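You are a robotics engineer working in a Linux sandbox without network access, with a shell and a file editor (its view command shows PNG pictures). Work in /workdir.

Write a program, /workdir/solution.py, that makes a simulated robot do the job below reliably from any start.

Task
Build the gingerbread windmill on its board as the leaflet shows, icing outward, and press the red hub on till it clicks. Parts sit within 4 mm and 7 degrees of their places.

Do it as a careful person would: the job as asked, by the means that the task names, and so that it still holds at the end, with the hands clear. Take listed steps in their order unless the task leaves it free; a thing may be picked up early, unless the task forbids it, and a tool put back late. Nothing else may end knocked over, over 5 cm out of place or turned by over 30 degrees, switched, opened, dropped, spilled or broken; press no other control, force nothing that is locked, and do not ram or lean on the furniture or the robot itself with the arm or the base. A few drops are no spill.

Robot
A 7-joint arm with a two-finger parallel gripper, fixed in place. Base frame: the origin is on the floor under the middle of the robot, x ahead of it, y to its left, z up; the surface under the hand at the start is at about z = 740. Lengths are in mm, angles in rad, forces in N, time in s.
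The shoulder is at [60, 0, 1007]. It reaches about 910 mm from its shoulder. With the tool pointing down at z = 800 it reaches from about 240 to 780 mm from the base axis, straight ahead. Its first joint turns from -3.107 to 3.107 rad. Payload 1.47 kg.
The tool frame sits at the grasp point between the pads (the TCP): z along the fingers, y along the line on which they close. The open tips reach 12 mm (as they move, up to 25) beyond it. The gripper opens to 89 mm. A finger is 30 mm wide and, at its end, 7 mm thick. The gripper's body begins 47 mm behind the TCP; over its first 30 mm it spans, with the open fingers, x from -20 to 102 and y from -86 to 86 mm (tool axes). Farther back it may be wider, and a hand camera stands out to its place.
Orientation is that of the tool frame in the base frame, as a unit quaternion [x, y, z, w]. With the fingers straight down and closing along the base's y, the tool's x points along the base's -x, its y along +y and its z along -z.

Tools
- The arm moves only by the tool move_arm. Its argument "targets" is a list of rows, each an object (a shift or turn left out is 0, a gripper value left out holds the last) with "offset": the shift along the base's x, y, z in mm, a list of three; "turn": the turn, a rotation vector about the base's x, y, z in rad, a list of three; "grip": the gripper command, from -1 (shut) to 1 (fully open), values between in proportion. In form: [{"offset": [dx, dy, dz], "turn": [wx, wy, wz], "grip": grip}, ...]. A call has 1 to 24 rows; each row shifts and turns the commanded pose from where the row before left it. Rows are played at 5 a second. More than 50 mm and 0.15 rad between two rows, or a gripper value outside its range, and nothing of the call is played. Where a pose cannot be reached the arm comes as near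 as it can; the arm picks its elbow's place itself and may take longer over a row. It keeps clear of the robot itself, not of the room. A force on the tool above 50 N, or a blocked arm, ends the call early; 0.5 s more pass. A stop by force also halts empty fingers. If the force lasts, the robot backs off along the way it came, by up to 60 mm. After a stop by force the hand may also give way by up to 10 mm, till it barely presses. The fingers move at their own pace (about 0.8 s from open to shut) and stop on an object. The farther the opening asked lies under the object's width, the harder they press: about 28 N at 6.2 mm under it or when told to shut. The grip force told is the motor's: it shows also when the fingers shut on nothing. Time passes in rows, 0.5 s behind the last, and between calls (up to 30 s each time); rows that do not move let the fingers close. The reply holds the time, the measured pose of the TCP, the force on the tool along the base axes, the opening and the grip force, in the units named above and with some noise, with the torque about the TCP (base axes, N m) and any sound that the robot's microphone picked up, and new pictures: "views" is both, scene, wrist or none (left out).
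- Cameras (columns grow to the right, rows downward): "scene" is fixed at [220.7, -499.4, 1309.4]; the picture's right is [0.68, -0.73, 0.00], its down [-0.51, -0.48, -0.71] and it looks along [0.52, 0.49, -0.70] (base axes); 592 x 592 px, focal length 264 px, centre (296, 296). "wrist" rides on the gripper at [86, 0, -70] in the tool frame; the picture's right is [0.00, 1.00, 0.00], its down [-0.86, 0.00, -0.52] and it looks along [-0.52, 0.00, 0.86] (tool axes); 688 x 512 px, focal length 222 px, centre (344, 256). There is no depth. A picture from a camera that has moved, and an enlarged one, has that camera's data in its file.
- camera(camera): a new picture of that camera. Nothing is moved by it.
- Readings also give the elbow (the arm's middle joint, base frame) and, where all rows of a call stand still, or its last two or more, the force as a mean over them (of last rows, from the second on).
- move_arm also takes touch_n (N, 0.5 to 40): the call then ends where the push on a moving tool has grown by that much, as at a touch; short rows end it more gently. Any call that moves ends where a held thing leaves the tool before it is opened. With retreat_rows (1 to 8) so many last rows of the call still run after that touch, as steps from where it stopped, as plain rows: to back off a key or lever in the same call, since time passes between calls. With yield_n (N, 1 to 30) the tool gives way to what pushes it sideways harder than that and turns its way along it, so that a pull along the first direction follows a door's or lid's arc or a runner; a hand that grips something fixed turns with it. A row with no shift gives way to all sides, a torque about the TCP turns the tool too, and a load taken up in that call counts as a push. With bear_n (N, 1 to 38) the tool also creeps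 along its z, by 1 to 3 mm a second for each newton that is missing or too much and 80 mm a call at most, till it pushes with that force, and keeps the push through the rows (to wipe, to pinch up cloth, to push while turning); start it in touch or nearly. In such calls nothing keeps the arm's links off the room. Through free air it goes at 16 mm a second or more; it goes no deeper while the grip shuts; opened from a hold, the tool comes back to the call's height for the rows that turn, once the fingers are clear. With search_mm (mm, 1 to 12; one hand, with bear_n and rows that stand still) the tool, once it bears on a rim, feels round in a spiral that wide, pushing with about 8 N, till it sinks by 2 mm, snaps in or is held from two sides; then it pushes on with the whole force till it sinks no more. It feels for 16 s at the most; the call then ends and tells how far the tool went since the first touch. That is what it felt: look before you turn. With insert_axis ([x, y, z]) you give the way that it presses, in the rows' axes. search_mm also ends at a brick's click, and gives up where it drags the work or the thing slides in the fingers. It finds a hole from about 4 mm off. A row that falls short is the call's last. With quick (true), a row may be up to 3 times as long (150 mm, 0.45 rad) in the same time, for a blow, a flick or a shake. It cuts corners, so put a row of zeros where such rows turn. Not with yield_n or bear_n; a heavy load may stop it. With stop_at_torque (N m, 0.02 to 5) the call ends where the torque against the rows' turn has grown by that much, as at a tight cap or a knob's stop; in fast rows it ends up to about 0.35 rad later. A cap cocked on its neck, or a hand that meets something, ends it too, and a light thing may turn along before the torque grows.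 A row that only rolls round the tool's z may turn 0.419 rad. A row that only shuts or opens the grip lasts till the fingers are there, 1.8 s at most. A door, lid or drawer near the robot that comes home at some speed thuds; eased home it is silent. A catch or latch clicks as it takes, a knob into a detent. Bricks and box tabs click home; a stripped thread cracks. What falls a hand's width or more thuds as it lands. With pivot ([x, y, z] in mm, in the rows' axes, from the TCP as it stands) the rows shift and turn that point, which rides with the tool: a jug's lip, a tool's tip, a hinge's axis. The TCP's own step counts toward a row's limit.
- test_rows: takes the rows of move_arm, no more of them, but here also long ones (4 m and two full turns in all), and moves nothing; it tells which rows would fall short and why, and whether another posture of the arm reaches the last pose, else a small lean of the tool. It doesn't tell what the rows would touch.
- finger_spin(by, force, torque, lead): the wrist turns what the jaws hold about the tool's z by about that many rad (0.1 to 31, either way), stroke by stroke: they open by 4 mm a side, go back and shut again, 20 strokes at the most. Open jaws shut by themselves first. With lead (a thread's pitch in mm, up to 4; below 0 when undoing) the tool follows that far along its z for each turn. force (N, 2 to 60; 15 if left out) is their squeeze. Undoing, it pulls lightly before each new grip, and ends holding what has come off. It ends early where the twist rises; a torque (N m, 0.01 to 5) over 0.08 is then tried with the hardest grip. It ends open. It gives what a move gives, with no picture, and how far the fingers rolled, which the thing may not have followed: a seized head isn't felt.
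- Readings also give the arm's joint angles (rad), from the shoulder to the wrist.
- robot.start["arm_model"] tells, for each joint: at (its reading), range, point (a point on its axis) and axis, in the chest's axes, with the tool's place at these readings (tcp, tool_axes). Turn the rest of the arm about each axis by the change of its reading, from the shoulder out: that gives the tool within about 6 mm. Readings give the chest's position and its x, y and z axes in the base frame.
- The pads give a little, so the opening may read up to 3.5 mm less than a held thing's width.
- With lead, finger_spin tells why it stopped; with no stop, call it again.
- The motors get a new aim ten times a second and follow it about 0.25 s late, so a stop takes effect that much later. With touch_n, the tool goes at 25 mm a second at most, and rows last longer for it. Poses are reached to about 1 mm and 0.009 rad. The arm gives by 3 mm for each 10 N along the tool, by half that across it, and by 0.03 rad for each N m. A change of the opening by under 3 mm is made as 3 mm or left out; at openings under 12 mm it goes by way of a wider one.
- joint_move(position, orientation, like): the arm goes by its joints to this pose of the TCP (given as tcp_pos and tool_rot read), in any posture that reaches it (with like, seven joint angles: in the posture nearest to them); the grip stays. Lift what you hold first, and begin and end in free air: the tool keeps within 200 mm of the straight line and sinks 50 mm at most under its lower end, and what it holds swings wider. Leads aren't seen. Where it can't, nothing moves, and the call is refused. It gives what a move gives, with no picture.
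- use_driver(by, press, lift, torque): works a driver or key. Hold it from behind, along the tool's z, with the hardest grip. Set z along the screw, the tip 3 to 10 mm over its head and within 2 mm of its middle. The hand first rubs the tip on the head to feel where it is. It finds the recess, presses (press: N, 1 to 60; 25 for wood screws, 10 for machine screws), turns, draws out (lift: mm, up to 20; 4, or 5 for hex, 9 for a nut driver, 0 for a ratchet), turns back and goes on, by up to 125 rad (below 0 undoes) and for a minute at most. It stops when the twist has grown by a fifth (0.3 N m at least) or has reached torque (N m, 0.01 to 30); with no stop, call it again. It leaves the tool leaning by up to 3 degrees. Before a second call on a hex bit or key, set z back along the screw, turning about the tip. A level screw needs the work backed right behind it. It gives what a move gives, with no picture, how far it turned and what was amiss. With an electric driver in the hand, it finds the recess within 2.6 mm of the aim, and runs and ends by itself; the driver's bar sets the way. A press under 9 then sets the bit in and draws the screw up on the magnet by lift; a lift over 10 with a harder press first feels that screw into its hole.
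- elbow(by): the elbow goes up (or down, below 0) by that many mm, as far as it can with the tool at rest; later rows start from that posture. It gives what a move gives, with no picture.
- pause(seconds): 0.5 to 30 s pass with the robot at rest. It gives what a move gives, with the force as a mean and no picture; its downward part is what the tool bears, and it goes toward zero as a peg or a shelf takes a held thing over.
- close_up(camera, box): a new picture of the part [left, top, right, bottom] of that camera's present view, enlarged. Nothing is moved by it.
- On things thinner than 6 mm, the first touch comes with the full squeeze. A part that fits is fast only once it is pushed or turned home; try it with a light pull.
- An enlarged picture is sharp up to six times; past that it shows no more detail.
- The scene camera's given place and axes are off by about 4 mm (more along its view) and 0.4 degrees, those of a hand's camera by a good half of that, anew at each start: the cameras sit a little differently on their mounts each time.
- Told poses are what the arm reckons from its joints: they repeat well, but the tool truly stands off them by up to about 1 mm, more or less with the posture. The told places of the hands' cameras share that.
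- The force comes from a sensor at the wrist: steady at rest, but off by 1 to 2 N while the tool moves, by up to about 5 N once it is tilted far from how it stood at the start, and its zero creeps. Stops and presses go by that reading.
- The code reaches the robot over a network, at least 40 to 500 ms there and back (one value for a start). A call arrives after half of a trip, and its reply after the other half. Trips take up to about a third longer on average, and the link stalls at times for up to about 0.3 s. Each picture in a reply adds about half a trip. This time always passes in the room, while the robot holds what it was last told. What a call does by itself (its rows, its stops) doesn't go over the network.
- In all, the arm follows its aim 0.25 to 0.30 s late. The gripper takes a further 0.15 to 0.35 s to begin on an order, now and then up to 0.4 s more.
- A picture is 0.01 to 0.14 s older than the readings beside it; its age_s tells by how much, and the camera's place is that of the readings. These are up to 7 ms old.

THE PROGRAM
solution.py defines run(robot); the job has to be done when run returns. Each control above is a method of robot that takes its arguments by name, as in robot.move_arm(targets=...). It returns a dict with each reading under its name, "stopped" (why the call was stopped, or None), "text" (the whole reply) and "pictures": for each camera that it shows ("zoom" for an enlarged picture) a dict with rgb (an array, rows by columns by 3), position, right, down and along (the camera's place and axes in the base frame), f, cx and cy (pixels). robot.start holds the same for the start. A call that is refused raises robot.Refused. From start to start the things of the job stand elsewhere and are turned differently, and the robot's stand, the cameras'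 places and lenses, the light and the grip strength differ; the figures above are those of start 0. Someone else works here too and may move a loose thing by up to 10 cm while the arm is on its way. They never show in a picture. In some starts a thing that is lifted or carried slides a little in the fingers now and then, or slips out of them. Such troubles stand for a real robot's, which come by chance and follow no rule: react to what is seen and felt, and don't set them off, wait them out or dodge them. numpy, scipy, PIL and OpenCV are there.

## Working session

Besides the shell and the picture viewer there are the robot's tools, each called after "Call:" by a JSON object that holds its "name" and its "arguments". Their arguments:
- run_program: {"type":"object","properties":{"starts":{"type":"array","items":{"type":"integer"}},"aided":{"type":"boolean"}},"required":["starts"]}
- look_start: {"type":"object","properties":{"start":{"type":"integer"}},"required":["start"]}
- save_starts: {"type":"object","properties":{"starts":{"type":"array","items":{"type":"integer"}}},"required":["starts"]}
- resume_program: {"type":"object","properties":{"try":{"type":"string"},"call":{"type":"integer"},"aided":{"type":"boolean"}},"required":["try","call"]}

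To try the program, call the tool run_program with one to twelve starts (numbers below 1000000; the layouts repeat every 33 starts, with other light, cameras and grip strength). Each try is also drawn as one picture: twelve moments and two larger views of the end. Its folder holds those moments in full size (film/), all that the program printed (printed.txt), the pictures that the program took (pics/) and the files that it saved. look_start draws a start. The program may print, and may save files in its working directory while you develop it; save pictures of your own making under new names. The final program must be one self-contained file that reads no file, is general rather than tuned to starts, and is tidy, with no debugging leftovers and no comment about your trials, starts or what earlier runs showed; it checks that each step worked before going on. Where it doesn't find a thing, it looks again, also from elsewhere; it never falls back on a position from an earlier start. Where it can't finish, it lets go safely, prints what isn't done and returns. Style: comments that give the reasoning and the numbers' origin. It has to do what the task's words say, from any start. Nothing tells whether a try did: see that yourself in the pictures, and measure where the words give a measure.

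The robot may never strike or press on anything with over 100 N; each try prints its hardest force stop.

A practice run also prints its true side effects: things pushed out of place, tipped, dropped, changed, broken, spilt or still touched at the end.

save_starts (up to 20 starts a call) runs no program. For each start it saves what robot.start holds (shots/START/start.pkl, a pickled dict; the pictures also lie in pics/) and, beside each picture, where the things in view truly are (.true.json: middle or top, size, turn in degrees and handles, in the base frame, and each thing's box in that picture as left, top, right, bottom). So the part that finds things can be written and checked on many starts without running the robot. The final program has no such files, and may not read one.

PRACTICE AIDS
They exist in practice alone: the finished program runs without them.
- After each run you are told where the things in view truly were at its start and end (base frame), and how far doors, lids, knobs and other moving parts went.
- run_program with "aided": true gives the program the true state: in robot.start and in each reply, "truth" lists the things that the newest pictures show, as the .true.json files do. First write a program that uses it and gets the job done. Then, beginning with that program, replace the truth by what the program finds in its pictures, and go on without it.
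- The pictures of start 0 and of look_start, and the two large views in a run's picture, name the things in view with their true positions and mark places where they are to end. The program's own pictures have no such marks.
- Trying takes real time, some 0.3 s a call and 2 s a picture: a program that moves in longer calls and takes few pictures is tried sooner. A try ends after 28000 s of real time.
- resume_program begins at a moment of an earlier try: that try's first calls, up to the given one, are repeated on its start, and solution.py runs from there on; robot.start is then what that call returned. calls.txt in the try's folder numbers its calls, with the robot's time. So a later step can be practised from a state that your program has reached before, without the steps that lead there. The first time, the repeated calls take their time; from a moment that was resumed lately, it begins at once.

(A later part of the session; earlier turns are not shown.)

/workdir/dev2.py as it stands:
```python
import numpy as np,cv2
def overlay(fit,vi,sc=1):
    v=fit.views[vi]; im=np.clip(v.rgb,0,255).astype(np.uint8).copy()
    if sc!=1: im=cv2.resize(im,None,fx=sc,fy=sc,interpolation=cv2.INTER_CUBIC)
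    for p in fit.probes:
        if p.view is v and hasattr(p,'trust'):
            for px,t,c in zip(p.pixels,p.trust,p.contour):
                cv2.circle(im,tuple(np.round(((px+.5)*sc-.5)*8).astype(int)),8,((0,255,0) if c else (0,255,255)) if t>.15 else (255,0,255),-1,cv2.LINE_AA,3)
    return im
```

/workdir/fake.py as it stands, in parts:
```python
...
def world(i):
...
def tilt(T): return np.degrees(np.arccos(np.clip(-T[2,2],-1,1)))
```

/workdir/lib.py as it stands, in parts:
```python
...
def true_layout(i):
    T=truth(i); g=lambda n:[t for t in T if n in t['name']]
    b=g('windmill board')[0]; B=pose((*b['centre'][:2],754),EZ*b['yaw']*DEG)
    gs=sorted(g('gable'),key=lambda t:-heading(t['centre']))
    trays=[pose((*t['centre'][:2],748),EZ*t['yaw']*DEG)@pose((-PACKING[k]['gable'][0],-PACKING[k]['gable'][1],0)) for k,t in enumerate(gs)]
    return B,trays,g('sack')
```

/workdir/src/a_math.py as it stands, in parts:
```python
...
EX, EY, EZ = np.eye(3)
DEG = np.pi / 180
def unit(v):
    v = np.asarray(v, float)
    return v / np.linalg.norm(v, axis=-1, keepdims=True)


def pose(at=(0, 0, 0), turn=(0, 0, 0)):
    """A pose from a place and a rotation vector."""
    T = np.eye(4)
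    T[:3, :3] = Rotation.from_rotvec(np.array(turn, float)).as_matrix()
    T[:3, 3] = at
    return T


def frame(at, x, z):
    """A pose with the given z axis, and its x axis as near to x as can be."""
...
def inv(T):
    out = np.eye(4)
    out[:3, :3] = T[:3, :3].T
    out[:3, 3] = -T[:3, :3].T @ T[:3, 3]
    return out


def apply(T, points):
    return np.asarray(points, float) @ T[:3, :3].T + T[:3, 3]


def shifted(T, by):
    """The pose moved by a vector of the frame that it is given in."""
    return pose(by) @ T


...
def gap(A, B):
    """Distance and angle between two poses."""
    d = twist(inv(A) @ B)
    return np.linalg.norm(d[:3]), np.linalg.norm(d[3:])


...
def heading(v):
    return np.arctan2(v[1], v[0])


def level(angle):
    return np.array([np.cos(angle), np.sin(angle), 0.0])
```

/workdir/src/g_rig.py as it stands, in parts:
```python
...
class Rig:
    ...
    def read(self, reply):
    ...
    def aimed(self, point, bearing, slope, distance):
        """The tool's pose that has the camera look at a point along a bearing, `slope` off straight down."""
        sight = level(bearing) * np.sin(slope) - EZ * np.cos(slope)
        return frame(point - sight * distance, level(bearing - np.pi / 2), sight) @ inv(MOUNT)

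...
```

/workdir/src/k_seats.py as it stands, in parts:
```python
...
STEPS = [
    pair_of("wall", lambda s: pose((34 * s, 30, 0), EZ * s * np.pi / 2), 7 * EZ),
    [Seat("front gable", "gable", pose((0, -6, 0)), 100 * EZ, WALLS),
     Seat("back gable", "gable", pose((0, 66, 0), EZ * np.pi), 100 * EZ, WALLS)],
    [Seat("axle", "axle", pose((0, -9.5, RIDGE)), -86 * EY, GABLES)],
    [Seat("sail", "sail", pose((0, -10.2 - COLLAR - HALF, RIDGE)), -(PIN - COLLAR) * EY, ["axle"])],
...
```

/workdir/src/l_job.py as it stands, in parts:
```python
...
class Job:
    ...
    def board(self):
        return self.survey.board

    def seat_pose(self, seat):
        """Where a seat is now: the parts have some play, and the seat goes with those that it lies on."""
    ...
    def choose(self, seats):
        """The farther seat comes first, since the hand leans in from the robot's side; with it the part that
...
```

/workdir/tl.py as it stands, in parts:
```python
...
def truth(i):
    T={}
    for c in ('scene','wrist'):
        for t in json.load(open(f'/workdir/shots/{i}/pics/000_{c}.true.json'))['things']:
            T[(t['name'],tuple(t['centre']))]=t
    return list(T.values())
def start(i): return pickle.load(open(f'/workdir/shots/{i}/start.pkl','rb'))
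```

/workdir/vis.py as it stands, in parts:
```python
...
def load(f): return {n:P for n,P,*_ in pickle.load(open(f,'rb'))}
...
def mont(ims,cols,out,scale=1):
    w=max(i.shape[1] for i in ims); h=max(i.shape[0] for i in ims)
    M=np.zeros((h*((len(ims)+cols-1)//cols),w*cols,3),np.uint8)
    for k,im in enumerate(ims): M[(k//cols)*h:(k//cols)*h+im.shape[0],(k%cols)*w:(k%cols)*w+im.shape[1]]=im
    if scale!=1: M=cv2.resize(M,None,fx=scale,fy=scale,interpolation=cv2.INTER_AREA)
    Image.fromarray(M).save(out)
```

```bash
cd /workdir; cat tl.py lib.py fake.py t4.py rf.py; ls shots | tr '\n' ' '; ls shots/0 shots/0/pics
```

```text
import json,pickle,numpy as np
def truth(i):
    T={}
    for c in ('scene','wrist'):
        for t in json.load(open(f'/workdir/shots/{i}/pics/000_{c}.true.json'))['things']:
            T[(t['name'],tuple(t['centre']))]=t
    return list(T.values())
def start(i): return pickle.load(open(f'/workdir/shots/{i}/start.pkl','rb'))
import glob,pickle,time,os
for _f in sorted(glob.glob('/workdir/src/[a-w]_*.py')): exec(compile(open(_f).read(),_f,'exec'))
np.set_printoptions(precision=2,suppress=True,linewidth=170)
from tl import truth,start
from vis import mont
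def true_layout(i):
    T=truth(i); g=lambda n:[t for t in T if n in t['name']]
    b=g('windmill board')[0]; B=pose((*b['centre'][:2],754),EZ*b['yaw']*DEG)
    gs=sorted(g('gable'),key=lambda t:-heading(t['centre']))
    trays=[pose((*t['centre'][:2],748),EZ*t['yaw']*DEG)@pose((-PACKING[k]['gable'][0],-PACKING[k]['gable'][1],0)) for k,t in enumerate(gs)]
    return B,trays,g('sack')
# kinematic stand-in for offline checks of planning and travel
from lib import *
import sys,traceback
class Refused(Exception): pass
class Fake:
    Refused=Refused
    def __init__(s,i):
        s.start=start(i); s.arm=Arm(s.start); s.arm.low[:]=np.array(s.start['arm_model']['range'])[:,0]; s.arm.high[:]=np.array(s.start['arm_model']['range'])[:,1]; s.arm.low[3]=.42
        s.q=np.array(s.start['joint angles']); s.T=s.arm.forward(s.q[None])[0][0]; s.open=89; s.width=0; s.n=0; s.job=None
    def reply(s):
        s.n+=1
        return dict(tcp_pos=s.T[:3,3].tolist(),tool_rot=Rotation.from_matrix(s.T[:3,:3]).as_quat().tolist(),opening=s.open,ft_force=[0,0,0],finger_force=9,torque=[0,0,0],stopped=None,text='',**{'joint angles':s.q.tolist()})
    def move_arm(s,targets,**o):
        for r in targets:
            T=s.T.copy(); T[:3,3]+=r.get('offset',0); T[:3,:3]=pose(turn=r.get('turn',(0,0,0)))[:3,:3]@T[:3,:3]
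            q,ok=s.arm.follow(T[None],s.q[None].copy())
            if not ok[0]: print('    FALLS SHORT',q[0])
            s.q,s.T=q[0],T
            if 'grip' in r: s.open=max((r['grip']+1)*44.5,s.width-1)
        return s.reply()
    def joint_move(s,position,orientation,like=None):
        s.T=pose(position,Rotation.from_quat(orientation).as_rotvec()); s.q=np.array(like); return s.reply()
    def pause(s,seconds): return s.reply()
def world(i):
    job=Job(Fake(i)); B,tr,sk=true_layout(i); sv=job.survey; job.rig.robot.job=job
    sv.board=Body('board',SOLIDS['board'],B); sv.trays=[Body('tray',TRAYS[k],tr[k]) for k in (0,1)]
    sv.parts=[Body(n,SOLIDS[n],rack_pose(PACKING[k],n),sv.trays[k]) for k in (0,1) for n in PACKING[k]]
    sv.parts+=[Body('sack',SOLIDS['sack'],pose((*q['centre'][:2],740))) for q in sk]
    job.rig.things=[sv.board]+sv.trays+sv.parts
    L=pickle.load(open('/workdir/leaflets.pkl','rb')) if os.path.exists('/workdir/leaflets.pkl') else {}
    d=(B[:3,3]-job.rig.arm.shoulder)*(1,1,0); h=heading(d)
    sv.leaflet=Body('leaflet',LEAFLET,L[i%33] if i%33 in L and i%33!=19 else pose(B[:3,3]+level(h)*230-6*EZ,EZ*(h-np.pi/2))); job.rig.things.append(sv.leaflet)
    return job
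def tilt(T): return np.degrees(np.arccos(np.clip(-T[2,2],-1,1)))
# whole sequence on the kinematic stand-in
from fake import *
Job.aim_at=lambda s,p:True
class FF:
    support=collections.defaultdict(lambda:1.0)
Job.observe=lambda s,*a,**k:True
V='-v' in sys.argv
for i in (map(int,[a for a in sys.argv[1:] if a!='-v'])):
    job=world(i); rig=job.rig; t0=time.time(); out=[]
    for step in STEPS:
        while seats:=[s for s in step if s.name not in job.built]:
            t=time.time(); seat=None
            try:
                part,seat,w=job.choose(seats)
                if V: print(i,'%-12s cost %.2f (g %.2f p %.2f d %.2f) at'%(seat.name,w.cost,w.grasp.cost,w.pick.cost,w.drop.cost),w.grasp.pose[:3,3],'depth %.0f tilt %.0f %.0f'%(w.grasp.depth,tilt(w.pick.berth.pose@w.grasp.pose),tilt(w.drop.berth.pose@w.grasp.pose)),'%.1fs'%(time.time()-t))
                if w.cost>2.5 or (seat.tray and seat.kind!='hub'): out.append('%s %s %.1f'%(seat.kind,seat.name[:4],w.cost))
                rig.robot.width=w.grasp.width
                job.take(part,w.grasp,w.pick); job.put(seat,w.grasp,w.drop)
            except Trouble as e:
                out.append('!! %s: %s [%s]'%(seat and seat.name,e,[f.name for f in traceback.extract_tb(sys.exc_info()[2])][1]))
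                if seat is None or seat.tray: seat=max(seats,key=lambda s:gap(job.seat_pose(s),pose(rig.arm.shoulder))[0]); part=[p for p in job.survey.parts if p.name==seat.kind and p not in job.built.values()][0]
                rig.held=None; part.place,part.parent=seat.pose,job.board; job.built[seat.name]=part
                rig.robot.q=np.array(start(i)['joint angles']); rig.robot.T=rig.arm.forward(rig.robot.q[None])[0][0]; rig.read(rig.robot.reply())
    print(i,'%.0fs'%(time.time()-t0),rig.robot.n,'calls;','; '.join(out),flush=True)
# replay of saved fits
from lib import *
from dev2 import overlay
SO=dict(SOLIDS,tray0=TRAYS[0],tray1=TRAYS[1],leaflet=LEAFLET)
class R:
    def __init__(s,f):
        D=pickle.load(open(f,'rb')); B=s.B=[Body(n,SO.get(k),p) for n,k,p,_ in D['bodies']]
        for b,(_,_,_,par) in zip(B,D['bodies']): b.parent=None if par is None else HAND if isinstance(par,str) else B[par]
        s.things=[B[i] for i in D['things']]; s.seen=[B[i] for i in D['seen']]; s.free={B[i]:v for i,v in D['free'].items()}; s.was={b:b.place for b in B}; s.views=[]
        for im,f,c,m,tool,rob in D['views']:
            v=View.__new__(View); v.rgb=cv2.imdecode(im,1).astype(np.float32)/.7; v.f,v.centre,v.mount,v.tool=f,c,B[m],tool; v.size=np.array(v.rgb.shape[1::-1]); v.robot=[]
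            for faces,par in rob:
                so=Solid(); so.faces=faces; P=np.vstack([x[0][0] for x in faces]); so.edges=[(p,p,EX,EX,'hand',False,False) for p in P]; v.robot.append(Body('r',so.done(),np.eye(4),HAND if par else None))
            s.views.append(v)
        s.by={b.name:b for b in B}
    def reset(s):
        for b,p in s.was.items(): b.place=p
    def fit(s,vi=None,seen=None,free=None,reset=True,**o):
        if reset: s.reset()
        free=free or s.free; s.f=Fit(s.views if vi is None else [s.views[i] for i in vi],seen or s.seen,free,lambda v:s.things+v.robot,**o)
        return '; '.join('%s%s'%(b.name,twist(inv(s.was[b])@b.place)*[1,1,1,57.3,57.3,57.3]) for b in free)+' sup '+' '.join('%s %.2f/c%.2f'%(b.name,s.f.support[b],s.f.cover[b]) for b in s.f.seen)
0 1 10 11 12 13 14 15 16 17 18 19 2 20 21 22 23 24 25 26 27 28 29 3 30 31 32 33 34 4 5 6 66 7 8 9 shots/0:
pics
start.pkl

shots/0/pics:
000_scene.json
000_scene.png
000_scene.true.json
000_wrist.json
000_wrist.png
000_wrist.true.json
```

```bash
cd /workdir; cat > t8.py <<'E'
from lib import *
for i in range(33):
    B,tr,sk=true_layout(i); T=truth(i)
    out=[]
    for s in sk:
        c=np.array(s['centre']); 
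        loc=[apply(inv(t),c) for t in tr]; k=int(np.argmin([np.abs(l[:2]).max() for l in loc]))
        out.append('z %.0f tray%d (%.0f,%.0f) r %.0f b %.0f'%(c[2],k,*loc[k][:2],np.hypot(c[0]-60,c[1]),np.degrees(heading(c-[60,0,0]))))
    print(i,'board r %.0f b %.0f yaw %.0f'%(np.hypot(B[0,3]-60,B[1,3]),np.degrees(heading(B[:3,3]-[60,0,0])),np.degrees(heading(B[:3,1])-heading(B[:3,3]-[60,0,0]))),out)
print({t['name'] for t in truth(0)})
E
python3 t8.py; tail -30 runs/023_start5/printed.txt
```

```text
0 board r 397 b 6 yaw -185 ['z 759 tray0 (9,250) r 744 b 34', 'z 759 tray0 (200,-175) r 294 b 48']
1 board r 478 b 53 yaw 89 ['z 767 tray0 (-5,-149) r 559 b 94', 'z 767 tray0 (-68,-88) r 646 b 93']
2 board r 614 b 42 yaw 93 ['z 767 tray0 (-63,-146) r 530 b 91', 'z 759 tray0 (274,-162) r 376 b 52']
3 board r 540 b 57 yaw -110 ['z 759 tray0 (-181,-85) r 716 b 101', 'z 767 tray0 (-146,91) r 803 b 89']
4 board r 502 b 31 yaw 15 ['z 759 tray0 (-56,-204) r 391 b 83', 'z 767 tray0 (51,-85) r 460 b 63']
5 board r 467 b -7 yaw 111 ['z 759 tray0 (291,-208) r 248 b 8', 'z 767 tray0 (-117,-96) r 590 b 46']
6 board r 392 b -3 yaw 4 ['z 759 tray0 (197,-242) r 236 b 28', 'z 759 tray0 (48,-202) r 357 b 46']
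7 board r 457 b 6 yaw -6 ['z 767 tray0 (-0,-104) r 544 b 43', 'z 759 tray0 (214,-220) r 341 b 25']
8 board r 462 b 50 yaw -6 ['z 759 tray0 (-85,-274) r 530 b 101', 'z 759 tray0 (73,-202) r 463 b 83']
9 board r 523 b 54 yaw 94 ['z 759 tray0 (-190,-80) r 727 b 101', 'z 754 tray0 (55,-192) r 463 b 96']
10 board r 332 b 7 yaw -10 ['z 759 tray0 (-172,-21) r 643 b 57', 'z 767 tray0 (-50,-136) r 480 b 61']
11 board r 431 b -7 yaw 110 ['z 759 tray0 (-227,19) r 607 b 53', 'z 759 tray0 (-197,-62) r 535 b 58']
12 board r 397 b -15 yaw 85 ['z 767 tray0 (-58,-101) r 389 b 45', 'z 759 tray0 (-175,45) r 574 b 43']
13 board r 473 b -5 yaw -93 ['z 767 tray0 (-49,-155) r 522 b 56', 'z 759 tray0 (178,-195) r 311 b 43']
14 board r 488 b 37 yaw 17 ['z 759 tray0 (222,-234) r 312 b 56', 'z 767 tray0 (90,-8) r 559 b 67']
15 board r 424 b 0 yaw 92 ['z 759 tray0 (224,-97) r 433 b 21', 'z 767 tray0 (-21,-125) r 492 b 51']
16 board r 548 b 52 yaw -105 ['z 759 tray0 (14,237) r 808 b 72', 'z 767 tray0 (108,-152) r 428 b 84']
17 board r 328 b -11 yaw 14 ['z 767 tray0 (-61,7) r 564 b 39', 'z 759 tray0 (301,199) r 511 b -6']
18 board r 444 b -9 yaw 14 ['z 767 tray0 (-77,-140) r 454 b 50', 'z 767 tray0 (89,0) r 458 b 22']
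19 board r 467 b -19 yaw 17 ['z 759 tray0 (241,-182) r 286 b -14', 'z 759 tray0 (111,-221) r 238 b 14']
20 board r 476 b -9 yaw -72 ['z 759 tray0 (-166,192) r 729 b 33', 'z 754 tray0 (-128,-196) r 421 b 58']
21 board r 383 b -2 yaw -3 ['z 759 tray0 (-53,236) r 710 b 32', 'z 759 tray0 (-105,-172) r 468 b 65']
22 board r 507 b -21 yaw -56 ['z 754 tray0 (37,198) r 672 b 11', 'z 767 tray0 (87,-91) r 404 b 23']
23 board r 438 b -2 yaw 6 ['z 767 tray0 (122,-89) r 442 b 34', 'z 759 tray0 (178,-193) r 325 b 36']
24 board r 446 b -8 yaw 10 ['z 759 tray1 (-334,-117) r 292 b -22', 'z 759 tray0 (324,-167) r 242 b 4']
25 board r 680 b 43 yaw 7 ['z 759 tray0 (243,-48) r 492 b 53', 'z 759 tray0 (21,-187) r 455 b 85']
26 board r 495 b -13 yaw -165 ['z 759 tray0 (216,-146) r 303 b 3', 'z 767 tray0 (73,-87) r 372 b 27']
27 board r 522 b 33 yaw 9 ['z 767 tray0 (116,-99) r 459 b 59', 'z 759 tray1 (-203,-174) r 412 b 10']
28 board r 419 b -12 yaw -84 ['z 767 tray0 (-46,-3) r 444 b 35', 'z 759 tray0 (-200,-58) r 507 b 53']
29 board r 416 b -5 yaw 106 ['z 759 tray0 (119,-209) r 269 b 45', 'z 759 tray0 (-224,64) r 708 b 45']
30 board r 539 b 40 yaw 93 ['z 767 tray0 (88,-133) r 434 b 78', 'z 759 tray0 (219,-157) r 374 b 61']
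31 board r 381 b 6 yaw -179 ['z 767 tray0 (116,-144) r 397 b 47', 'z 767 tray0 (-86,-79) r 601 b 54']
32 board r 564 b 47 yaw 92 ['z 759 tray0 (228,-177) r 393 b 63', 'z 759 tray1 (-313,-162) r 360 b 42']
{'gingerbread gable', 'iced windmill board', 'gingerbread wall', 'forked gingerbread tree', 'gingerbread fence', 'gingerbread roof', 'pointed gingerbread tree', 'marzipan sack', 'gingerbread sail cross'}
  fit1 #11 board[0.9 -3.1 -4.9 0.0 -0.0 1.6] | sup board 0.72/8643 c0.96 0.4s
  fit2 #11 tray[-4.4 0.0 -3.7 -0.0 0.0 1.3] | sup tray 0.61/6834 c0.95 gable 0.71/1750 c0.83 1.9s
  fit3 #11 tray[-2.1 -0.7 -2.3 0.0 -0.0 -1.6] | sup tray 0.62/4690 c0.95 gable 0.49/1802 c0.83 1.6s
  fit4 #23 board[2.1 -3.3 -4.7 0.0 -0.0 -1.4] | sup board 0.68/17097 c0.96 0.9s
  fit5 #23 tray[-4.2 -1.0 -4.4 0.0 0.0 1.4] | sup tray 0.61/12635 c0.94 gable 0.70/3273 c0.82 4.2s
  fit6 #23 tray[-1.1 0.6 -1.8 0.0 -0.0 -2.1] | sup tray 0.64/9910 c0.95 gable 0.62/3991 c0.82 3.5s
  fit7 #23 leaflet[-2.8 17.3 -3.9 -0.0 -0.0 -1.3] | sup leaflet 0.62/3231 c0.95 1.0s
(tools[k], q[k])
  File "solution.py", line 972, in travel
    self.swing(*ends[j])
  File "solution.py", line 993, in swing
    self.swing(goal, q, depth + 1)
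  File "solution.py", line 993, in swing
    self.swing(goal, q, depth + 1)
  File "solution.py", line 993, in swing
    self.swing(goal, q, depth + 1)
  File "solution.py", line 990, in swing
    raise Trouble(f"the arm cannot make a move ({refusal})")
<run_path>.Trouble: the arm cannot make a move (it found no way there; nothing moved)

BUILT 
END call 44 t 86.3
```

```bash
cd /workdir; python3 - <<'E'
from lib import *
for i in (9,20,22,3,13,0):
    for t in truth(i):
        if 'sack' in t['name']: print(i,t)
print(truth(33)==truth(0), [ (t['name'],t['centre']) for t in truth(33) if 'sack' in t['name']], [ (t['name'],t['centre']) for t in truth(66) if 'sack' in t['name']], [ (t['name'],t['centre']) for t in truth(34) if 'sack' in t['name']],[ (t['name'],t['centre']) for t in truth(1) if 'sack' in t['name']])
E
ls runs | tail -50 | tr '\n' ' '; ls runs/010_start9 runs/010_start9/pics
```

```text
9 {'name': 'marzipan sack', 'centre': [-80.0, 713.0, 759.0], 'size': [28.0, 28.0, 38.0], 'yaw': 140.0, 'tilt': 0, 'foot_top_z': [740.0, 778.0]}
9 {'name': 'marzipan sack', 'centre': [14.0, 461.0, 754.0], 'size': [28.0, 28.0, 38.0], 'yaw': -45.0, 'tilt': 90, 'foot_top_z': [735.0, 773.0]}
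20 {'name': 'marzipan sack', 'centre': [673.0, 395.0, 759.0], 'size': [28.0, 28.0, 38.0], 'yaw': -75.0, 'tilt': 0, 'foot_top_z': [740.0, 778.0], 'box': [615, 279, 642, 293]}
20 {'name': 'marzipan sack', 'centre': [285.0, 356.0, 754.0], 'size': [28.0, 28.0, 38.0], 'yaw': 88.0, 'tilt': 90, 'foot_top_z': [734.0, 774.0]}
22 {'name': 'marzipan sack', 'centre': [721.0, 123.0, 754.0], 'size': [28.0, 28.0, 38.0], 'yaw': -107.0, 'tilt': 90, 'foot_top_z': [738.0, 770.0]}
22 {'name': 'marzipan sack', 'centre': [431.0, 160.0, 767.0], 'size': [28.0, 28.0, 38.0], 'yaw': 60.0, 'tilt': 0, 'foot_top_z': [748.0, 786.0], 'box': [568, 290, 599, 312]}
3 {'name': 'marzipan sack', 'centre': [-77.0, 703.0, 759.0], 'size': [28.0, 28.0, 38.0], 'yaw': 7.0, 'tilt': 0, 'foot_top_z': [740.0, 778.0], 'box': [505, 55, 544, 86]}
3 {'name': 'marzipan sack', 'centre': [72.0, 803.0, 767.0], 'size': [28.0, 28.0, 38.0], 'yaw': 37.0, 'tilt': 0, 'foot_top_z': [748.0, 786.0], 'box': [534, 178, 563, 199]}
13 {'name': 'marzipan sack', 'centre': [350.0, 434.0, 767.0], 'size': [28.0, 28.0, 38.0], 'yaw': 97.0, 'tilt': 0, 'foot_top_z': [748.0, 786.0], 'box': [478, 125, 513, 150]}
13 {'name': 'marzipan sack', 'centre': [287.0, 213.0, 759.0], 'size': [28.0, 28.0, 38.0], 'yaw': -148.0, 'tilt': 0, 'foot_top_z': [740.0, 778.0], 'box': [315, 63, 339, 94]}
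0 {'name': 'marzipan sack', 'centre': [680.0, 412.0, 759.0], 'size': [28.0, 28.0, 38.0], 'yaw': -41.0, 'tilt': 0, 'foot_top_z': [740.0, 778.0]}
0 {'name': 'marzipan sack', 'centre': [255.0, 220.0, 759.0], 'size': [28.0, 28.0, 38.0], 'yaw': -117.0, 'tilt': 0, 'foot_top_z': [740.0, 778.0], 'box': [372, 93, 394, 117]}
False [('marzipan sack', [680.0, 411.0, 759.0]), ('marzipan sack', [255.0, 220.0, 759.0])] [('marzipan sack', [680.0, 412.0, 759.0]), ('marzipan sack', [255.0, 220.0, 759.0])] [('marzipan sack', [20.0, 558.0, 767.0]), ('marzipan sack', [31.0, 645.0, 767.0])] [('marzipan sack', [20.0, 558.0, 767.0]), ('marzipan sack', [31.0, 645.0, 767.0])]
003_start0 004_start0 005_start0 006_start0 007_start0 008_start0 009_start0 010_start12 010_start17 010_start2 010_start20 010_start22 010_start25 010_start27 010_start3 010_start31 010_start9 011_start0 012_start0 013_start0 014_start0 015_start0 016_start0 017_start0 018_start0 019_start0 020_start0 021_start0 022_start0 023_start1 023_start4 023_start5 023_start7 runs/010_start9:
S.pkl
calls.txt
film
film.png
pics
printed.txt
solution.py

runs/010_start9/pics:
000_scene.json
000_scene.png
000_wrist.json
000_wrist.png
003_wrist.json
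003_wrist.png
006_wrist.json
006_wrist.png
008_wrist.json
008_wrist.png
```

```bash
cd /workdir; cat vis.py mont.py | head -60; python3 - <<'E'
from lib import *
from PIL import Image
import json
ims=[]
for i in (9,20,22,3,17,12,27,31,2,25):
    for f in sorted(glob.glob(f'runs/010_start{i}/pics/00[368]_wrist.png')):
        J=json.load(open(f[:-4]+'.json')); im=np.array(Image.open(f).convert('RGB'))
        if i==9 and not ims: print(J)
        for t in truth(i):
            if 'sack' not in t['name']: continue
            cam=frame(J['position'],J['right'],J['along']) if 'right' in J else None
            p=apply(inv(cam),t['centre']); 
            if p[2]<50: continue
            u=p[:2]/p[2]*J['f']+[344,256]
            if 30<u[0]<658 and 30<u[1]<482:
                x,y=u.astype(int); c=cv2.resize(im[y-30:y+30,x-30:x+30],(180,180),interpolation=cv2.INTER_CUBIC)
                cv2.putText(c,f"{i} z{t['centre'][2]:.0f}",(2,12),0,.45,(255,255,0),1); ims.append(c)
print(len(ims))
while len(ims)%8: ims.append(ims[0]*0)
Image.fromarray(np.vstack([np.hstack(ims[k:k+8]) for k in range(0,len(ims),8)])).save('v/sacks.png')
E
```

```text
import pickle,numpy as np,cv2
from PIL import Image
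def load(f): return {n:P for n,P,*_ in pickle.load(open(f,'rb'))}
def proj(P,X):
    v=(np.asarray(X,float)-P['position'])@np.array([P['right'],P['down'],P['along']]).T
    return np.stack([P['f']*v[...,0]/v[...,2]+P['cx'],P['f']*v[...,1]/v[...,2]+P['cy']],-1)
def rect(P,o,ex,ey,xr,yr,s,grid=10):
    xs=np.arange(xr[0],xr[1],1/s); ys=np.arange(yr[1],yr[0],-1/s)
    X=np.array(o,float)+xs[None,:,None]*np.array(ex,float)+ys[:,None,None]*np.array(ey,float)
    uv=(proj(P,X)-.5).astype(np.float32)
    im=cv2.remap(P['rgb'],uv[...,0],uv[...,1],cv2.INTER_CUBIC)
    if grid:
        g=im.copy()
        for x in range(int(np.ceil(xr[0]/grid))*grid,int(xr[1]),grid):
            c=int(round((x-xr[0])*s)); cv2.line(g,(c,0),(c,im.shape[0]),(0,255,255),1); cv2.putText(im,str(x),(c+2,12),0,.4,(255,255,0),1);cv2.putText(g,str(x),(c+2,12),0,.4,(255,255,0),1)
        for y in range(int(np.ceil(yr[0]/grid))*grid,int(yr[1]),grid):
            c=int(round((yr[1]-y)*s)); cv2.line(g,(0,c),(im.shape[1],c),(0,255,255),1); cv2.putText(im,str(y),(2,c-2),0,.4,(255,255,0),1);cv2.putText(g,str(y),(2,c-2),0,.4,(255,255,0),1)
        im=cv2.addWeighted(im,.7,g,.3,0)
    return im
def mont(ims,cols,out,scale=1):
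    w=max(i.shape[1] for i in ims); h=max(i.shape[0] for i in ims)
    M=np.zeros((h*((len(ims)+cols-1)//cols),w*cols,3),np.uint8)
    for k,im in enumerate(ims): M[(k//cols)*h:(k//cols)*h+im.shape[0],(k%cols)*w:(k%cols)*w+im.shape[1]]=im
    if scale!=1: M=cv2.resize(M,None,fx=scale,fy=scale,interpolation=cv2.INTER_AREA)
    Image.fromarray(M).save(out)
import sys,glob
from PIL import Image
out=sys.argv[1]; cols=int(sys.argv[2]); fs=sys.argv[3:]
ims=[Image.open(f).convert('RGB') for f in fs]
w=max(i.size[0] for i in ims); h=max(i.size[1] for i in ims)
M=Image.new('RGB',(w*cols,h*((len(ims)+cols-1)//cols)))
for k,im in enumerate(ims): M.paste(im,((k%cols)*w,(k//cols)*h))
M.save(out)
{'position': [411.4, -246.1, 1240.1], 'right': [-0.5771, -0.8167, 0.0016], 'down': [-0.8167, 0.5771, 0.0016], 'along': [-0.0022, -0.0003, -1.0], 'f': 221.9, 'cx': 344.0, 'cy': 256.0, 'age_s': 0.039}
{'position': [448.6, 182.2, 1239.5], 'right': [0.4213, -0.907, -0.0007], 'down': [-0.907, -0.4213, 0.0019], 'along': [-0.002, -0.0001, -1.0], 'f': 221.9, 'cx': 344.0, 'cy': 256.0, 'age_s': 0.046}
40
```

View /workdir/v/sacks.png

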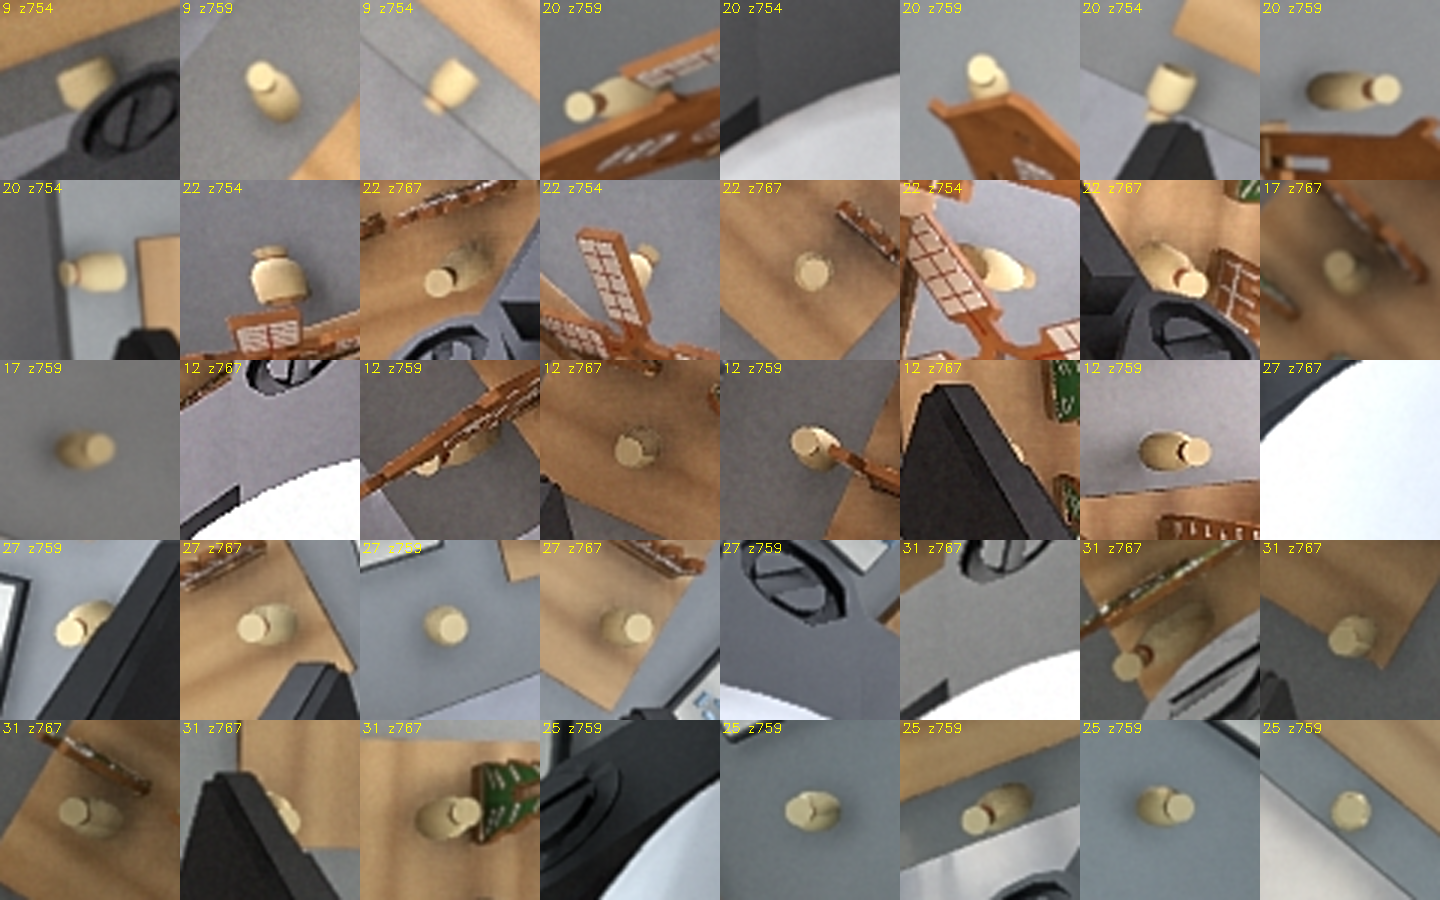

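```bash
cd /workdir; cut -c1-330 runs/023_start5/calls.txt | sed -n '20,46p'; ls runs/023_start5/pics runs/023_start5/film; python3 mont.py v/a.png 4 $(ls runs/023_start5/pics/*.png)
```

```text
20 33.7 s camera
21 36.6 s joint_move
22 37.7 s pause
23 37.8 s camera
24 54.1 s close_up
25 58.1 s joint_move
26 59.2 s pause
27 59.2 s camera
28 61.6 s joint_move
29 62.7 s pause
30 62.8 s camera
31 64.1 s move_arm
32 67.7 s joint_move
33 71.3 s joint_move
34 72.7 s move_arm
35 73.8 s pause
36 73.9 s camera
37 77.7 s move_arm
38 81.3 s joint_move
39 83.6 s joint_move
40 85.2 s joint_move
41 86.3 s pause
42 86.4 s camera
43 86.5 s close_up
44 86.6 s camera
runs/023_start5/film:
00_0s.png
01_5s.png
02_11s.png
03_30s.png
04_37s.png
05_54s.png
06_59s.png
07_68s.png
08_73s.png
09_86s.png
10_87s.png
11_87s.png

runs/023_start5/pics:
000_scene.json
000_scene.png
000_wrist.json
000_wrist.png
006_wrist.json
006_wrist.png
010_wrist.json
010_wrist.png
013_wrist.json
013_wrist.png
017_wrist.json
017_wrist.png
021_wrist.json
021_wrist.png
024_wrist.json
024_wrist.png
028_wrist.json
028_wrist.png
029_zoom.json
029_zoom.png
034_wrist.json
034_wrist.png
037_wrist.json
037_wrist.png
045_wrist.json
045_wrist.png
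056_wrist.json
056_wrist.png
057_zoom.json
057_zoom.png
058_scene.json
058_scene.png
```

View /workdir/runs/023_start5/film.png

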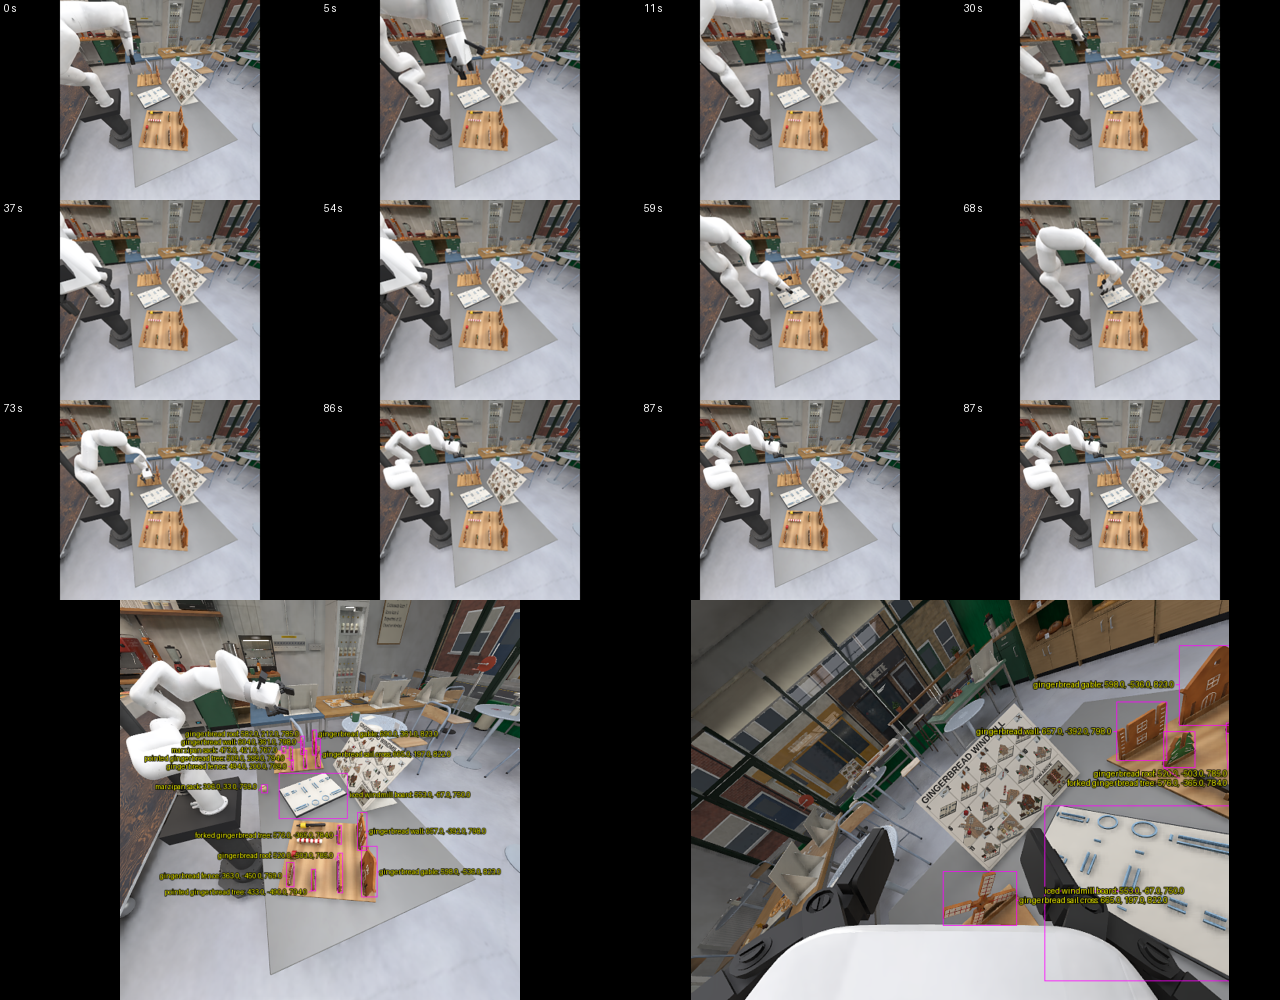

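```bash
cd /workdir; python3 - <<'E'
from lib import *
from PIL import Image
import json
B,tr,sk=true_layout(5); ims=[]
for n in ('028','034','037','045'):
    f=f'runs/023_start5/pics/{n}_wrist'; J=json.load(open(f+'.json')); im=np.array(Image.open(f+'.png').convert('RGB'))
    cam=frame(J['position'],J['right'],J['along']); p=apply(inv(cam)@B,[(-150,-110,-3),(150,-110,-3),(150,110,-3),(-150,110,-3)])
    u=p[:,:2]/p[:,2:]*J['f']+[344,256]; cv2.polylines(im,[u.astype(np.int32)],True,(255,0,255),1); ims.append(im); print(J['position'])
mont(ims,2,'v/a.png',.8)
S=start(5); print(S['arm_model']); print([k for k in S])
E
```

```text
[286.0, -482.1, 1237.0]
[507.5, -63.4, 958.1]
[490.1, -173.3, 921.1]
[516.4, 90.7, 962.2]
{'at': [1.37672, -0.82414, -0.79238, 2.10679, -0.5524, 1.66644, -2.42932], 'range': [[-3.05433, 3.05433], [-2.02458, 2.05949], [-3.05433, 3.05433], [-0.05236, 3.15905], [-3.05433, 3.05433], [-1.65806, 3.10669], [-3.05433, 3.05433]], 'point': [[60.0, 0.0, 0.0], [60.0, 0.0, 0.0], [18.5, -211.0, 199.0], [60.0, -193.7, 226.0], [339.5, -5.3, 324.7], [339.5, -5.3, 324.7], [396.9, 44.6, 227.7]], 'axis': [[0.0, 0.0, 1.0], [-0.9812, 0.1929, 0.0], [-0.1416, -0.7202, 0.6791], [-0.5957, 0.6099, 0.5226], [0.7521, 0.652, 0.0963], [-0.6551, 0.7555, 0.0004], [0.0003, 0.0008, -1.0]], 'slides': [False, False, False, False, False, False, False], 'tcp': [397.0, 44.7, 77.9], 'tool_axes': [[-1.0, -0.002, -0.0003], [-0.002, 1.0, 0.0008], [0.0003, 0.0008, -1.0]]}
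['stopped', 'text', 't', 'tcp_pos', 'tool_rot', 'ft_force', 'torque', 'opening', 'finger_force', 'joint angles', 'elbow', 'chest position', 'chest axes', 'pictures', 'arm_model']
```

View /workdir/v/a.png

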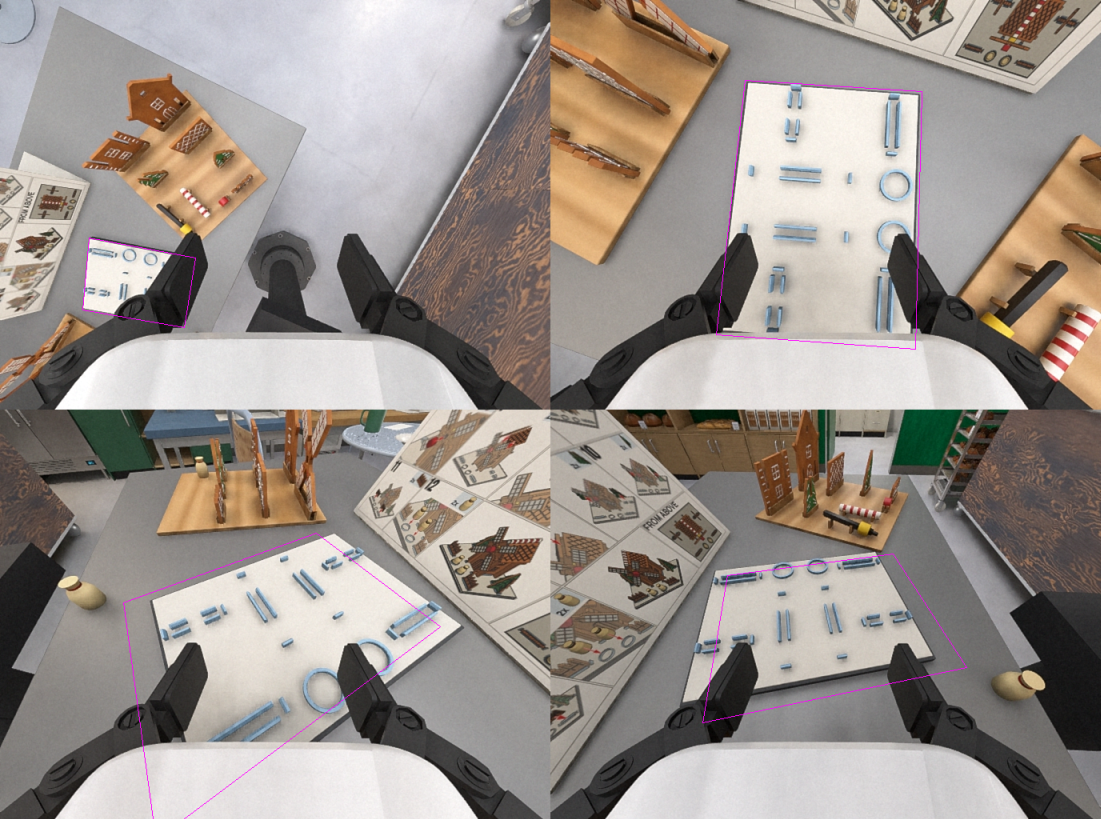

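```bash
cd /workdir; cut -c1-220 runs/023_start7/printed.txt | tail -42; tail -22 runs/023_start7/calls.txt | tr '\n' ';'; ls runs/023_start7/
```

```text
 take wall g 0.06 at [20.  0. 93.] depth 32 cost 0.14 tilt 0 q [ 0.68  0.98 -0.    0.93  0.    1.24  2.14]
  fit21 #89 tray[-2.6 -2.7 -1.2 -0.4 0.1 0.1] | sup tray 0.48/1212 c0.98 gable 0.91/840 c0.91 0.4s
 put right wall cost 0.00 tilt 0 q [ 0.03  0.27 -0.    2.06 -0.01  0.81  0.04]
  fit22 #100 hold[-0.3 -1.0 0.3 -0.4 0.2 0.3] | sup wall 0.95/1432 c0.85 board 0.80/5284 c0.99 0.6s
  fit23 #100 hold[-0.3 -1.2 0.4 -0.4 0.2 0.2] | sup wall 0.95/1436 c0.86 0.4s
   left -0.1 open 6.4
  fit24 #109 wall[0.8 0.2 -0.1 0.3 -0.1 -0.2] | sup wall 0.96/1618 c0.85 board 0.82/5263 c0.99 0.6s
  fit25 #109 wall[0.8 0.2 -0.1 0.3 -0.1 -0.2] | sup wall 0.96/1618 c0.85 0.4s
== gable at call 110 t 233
 take gable g 0.11 at [ -7.13   0.   142.53] depth 32 cost 0.00 tilt 15 q [-0.42  0.88 -0.05  1.03 -0.13  1.03 -2.43]
  fit26 #116 tray[-0.7 1.6 0.2 0.2 -0.2 0.2] | sup tray 0.55/1049 c0.98 gable 0.95/312 c0.86 0.3s
 put back gable cost 0.01 tilt 14 q [-0.07  0.26  0.05  1.94  0.29  0.96  1.39]
  fit27 #128 board[1.2 -1.4 1.4 -0.1 0.2 0.1]; scene[0.9 0.3 -2.1 0.0 -0.1 0.1]; hold[-0.9 -0.5 1.5 0.2 -2.1 0.2] | sup gable 0.75/709 c0.91 board 0.78/4770 c0.99 0.7s
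  fit28 #128 hold[-1.1 -0.9 1.7 0.0 -2.2 0.2] | sup gable 0.75/670 c0.91 0.3s
 PRESENT
  fit29 #133 board[1.3 0.9 -1.0 -0.0 -0.1 0.1]; scene[1.3 0.5 -0.4 -0.0 0.0 -0.1]; hold[2.5 -0.4 -0.1 0.3 -0.4 0.4] | sup gable 0.87/912 c0.92 board 0.76/5393 c0.99 0.6s
  fit30 #133 hold[2.6 -0.8 -0.0 0.2 -0.4 0.7] | sup gable 0.89/926 c0.92 0.4s
  fit31 #133 hold[-0.0 -0.2 0.0 -0.1 0.0 0.2] | sup gable 0.89/926 c0.92 0.4s
  fit32 #138 board[-1.2 -1.8 1.0 -0.1 0.1 -0.0]; hold[-2.1 0.4 0.2 -0.4 0.1 -0.6] | sup gable 0.78/687 c0.92 board 0.77/4810 c0.99 0.7s
  fit33 #138 hold[-2.5 0.4 0.4 -0.4 0.2 -0.6] | sup gable 0.80/683 c0.92 0.3s
   #147 move_arm F [0.  1.8 0.9] open 6.1 stopped in row 6: TOUCH
   left -0.4 open 6.1
  fit34 #152 scene[1.9 0.2 0.3 0.0 -0.1 0.2]; wall[-1.3 -0.1 -0.1 -0.1 0.1 -0.1]; wall[1.1 -0.6 -0.1 0.1 -0.0 -0.9]; gable[-0.4 0.9 0.2 0.1 -0.1 -0.2] | sup gable 0.71/595 c0.94 board 0.80/4536 c0.99 0.6s
  fit35 #152 gable[-0.5 1.0 0.3 0.1 -0.0 -0.1] | sup gable 0.70/596 c0.94 0.3s
== front gable at call 153 t 309
 take gable g 0.95 at [ 31.85   0.   130.85] depth 19 cost 0.17 tilt 45 q [ 0.34  1.08  0.24  0.88  0.63  1.03 -1.54]
  fit36 #159 tray[-2.7 -0.2 0.2 0.4 0.1 -0.4] | sup tray 0.59/1624 c0.97 gable 0.93/248 c0.90 0.3s
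 put front gable cost 0.07 tilt 45 q [-0.41  0.22  0.11  2.13  0.78  1.2  -2.31]
   #165 move_arm F [-1.   1.6  0.8] open 0.0 stopped in row 5: the held thing left the tool; the commanded pose is now the measured one
th.out) @ grasp.pose, stance.q)
  File "solution.py", line 969, in travel
    self.follow(starts[1:i + 1])
  File "solution.py", line 976, in follow
    if not self.glide(*[(tool, 25) for tool, _ in perches]):
  File "solution.py", line 918, in glide
    self.read(self.robot.move_arm(targets=rows[first:first + 24], **options))
  File "solution.py", line 857, in read
    raise Dropped(f"the {self.let_go().name} slipped out of the fingers")
<run_path>.Dropped: the gable slipped out of the fingers

BUILT left wall [-0.3 -0.4 -0.4] 2; right wall [ 0.2 -0.5 -0.2] 0; back gable [ 1. -0.1 0.1] 0
END call 169 t 330.0
148 302.4 s move_arm;149 305.1 s move_arm;150 306.3 s pause;151 306.4 s close_up;152 306.8 s close_up;153 309.0 s pause;154 310.7 s move_arm;155 311.9 s move_arm;156 316.1 s joint_move;157 317.4 s move_arm;158 318.6 s pause;159 318.8 s close_up;160 320.2 s move_arm;161 322.1 s move_arm;162 323.5 s move_arm;163 324.8 s move_arm;164 327.1 s move_arm;165 328.8 s move_arm;166 330.0 s pause;167 330.2 s camera;168 330.5 s close_up;169 330.8 s camera;calls.txt
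film
film.png
fit001.jpg
fit001.pkl
fit002.jpg
fit002.pkl
fit003.jpg
fit003.pkl
fit004.jpg
fit004.pkl
fit005.jpg
fit005.pkl
fit006.jpg
fit006.pkl
fit007.jpg
fit007.pkl
fit008.jpg
fit008.pkl
fit009.jpg
fit009.pkl
fit010.jpg
fit010.pkl
fit011.jpg
fit011.pkl
fit012.jpg
fit012.pkl
fit013.jpg
fit013.pkl
fit014.jpg
fit014.pkl
fit015.jpg
fit015.pkl
fit016.jpg
fit016.pkl
fit017.jpg
fit017.pkl
fit019.jpg
fit019.pkl
fit021.jpg
fit021.pkl
fit022.jpg
fit022.pkl
fit024.jpg
fit024.pkl
fit026.jpg
fit026.pkl
fit027.jpg
fit027.pkl
fit029.jpg
fit029.pkl
fit032.jpg
fit032.pkl
fit034.jpg
fit034.pkl
fit036.jpg
fit036.pkl
pics
printed.txt
solution.py
state_110.pkl
state_153.pkl
state_54.pkl
state_83.pkl
```

```bash
cd /workdir
python3 - <<'E'
s=open('fake.py').read()
s=s.replace("""pose((*q['centre'][:2],740))) for q in sk]""","""pose((*q['centre'][:2],q['centre'][2]-19)) if q['tilt']<45 else frame(np.r_[q['centre'][:2],754.1]-19*level(q['yaw']*DEG+np.pi/2),EZ,level(q['yaw']*DEG+np.pi/2))) for q in sk]""")
open('fake.py','w').write(s)
E
cat > t9.py <<'E'
# plan-only check: python3 t9.py [-pMM] [-v] layouts
from fake import *
V='-v' in sys.argv; pull=[float(a[2:]) for a in sys.argv if a.startswith('-p')]
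for i in (int(a) for a in sys.argv[1:] if a[0]!='-'):
    job=world(i); rig=job.rig; t0=time.time(); out=[]
    if pull: job.board.place=shifted(job.board.place,-pull[0]*unit((job.board.place[:3,3]-rig.arm.shoulder)*(1,1,0)))
    for step in STEPS:
        while seats:=[s for s in step if s.name not in job.built]:
            t=time.time()
            try:
                part,seat,w=job.choose(seats)
                if V: print(i,'%-12s cost %.2f (g %.2f p %.2f d %.2f) at'%(seat.name,w.cost,w.grasp.cost,w.pick.cost,w.drop.cost),w.grasp.pose[:3,3],'depth %.0f tilt %.0f %.0f'%(w.grasp.depth,tilt(w.pick.berth.pose@w.grasp.pose),tilt(w.drop.berth.pose@w.grasp.pose)),'%.1fs'%(time.time()-t))
                if w.cost>2.2 or (seat.tray and seat.kind!='hub'): out.append('%s %s %.1f'%(seat.kind,seat.name[:4],w.cost))
            except Trouble as e:
                seat=max(seats,key=lambda s:gap(job.seat_pose(s),pose(rig.arm.shoulder))[0]); part=[p for p in job.survey.parts if p.name==seat.kind and p not in job.built.values()][0]
                out.append('!! %s'%seat.name)
            part.place,part.parent=seat.pose,seat.tray or job.board
            if not seat.tray: job.built[seat.name]=part
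    print(i,'%.0fs'%(time.time()-t0),'; '.join(out),flush=True)
E
export OMP_NUM_THREADS=1 OPENBLAS_NUM_THREADS=1
(python3 t9.py $(seq 0 2 32) > v/t9a.txt 2>&1 &) ; timeout 570 python3 t9.py $(seq 1 2 31) > v/t9b.txt 2>&1; sleep 5; cat v/t9a.txt v/t9b.txt | sort -n
```

```text
0 34s axle axle 3.4
1 34s 
2 59s !! right point; !! right fence
3 42s !! left fence
4 34s 
5 36s 
6 38s sack righ 2.8; sack left 3.0
7 34s 
8 47s !! front gable
9 46s !! left sack
10 43s !! left sack; sack righ 8.2
11 31s 
12 41s fence left 3.2
13 30s 
14 39s 
15 44s fork left 2.3
16 49s !! left fence; !! right sack
17 50s !! right sack; sack left 3.4
18 39s 
19 39s 
20 36s !! right sack
21 37s sack left 2.8; sack righ 3.3
22 34s !! right sack
23 37s 
24 33s sack left 2.4
25 52s !! back gable; !! right fork; !! left fork
26 32s !! right sack
27 34s 
```

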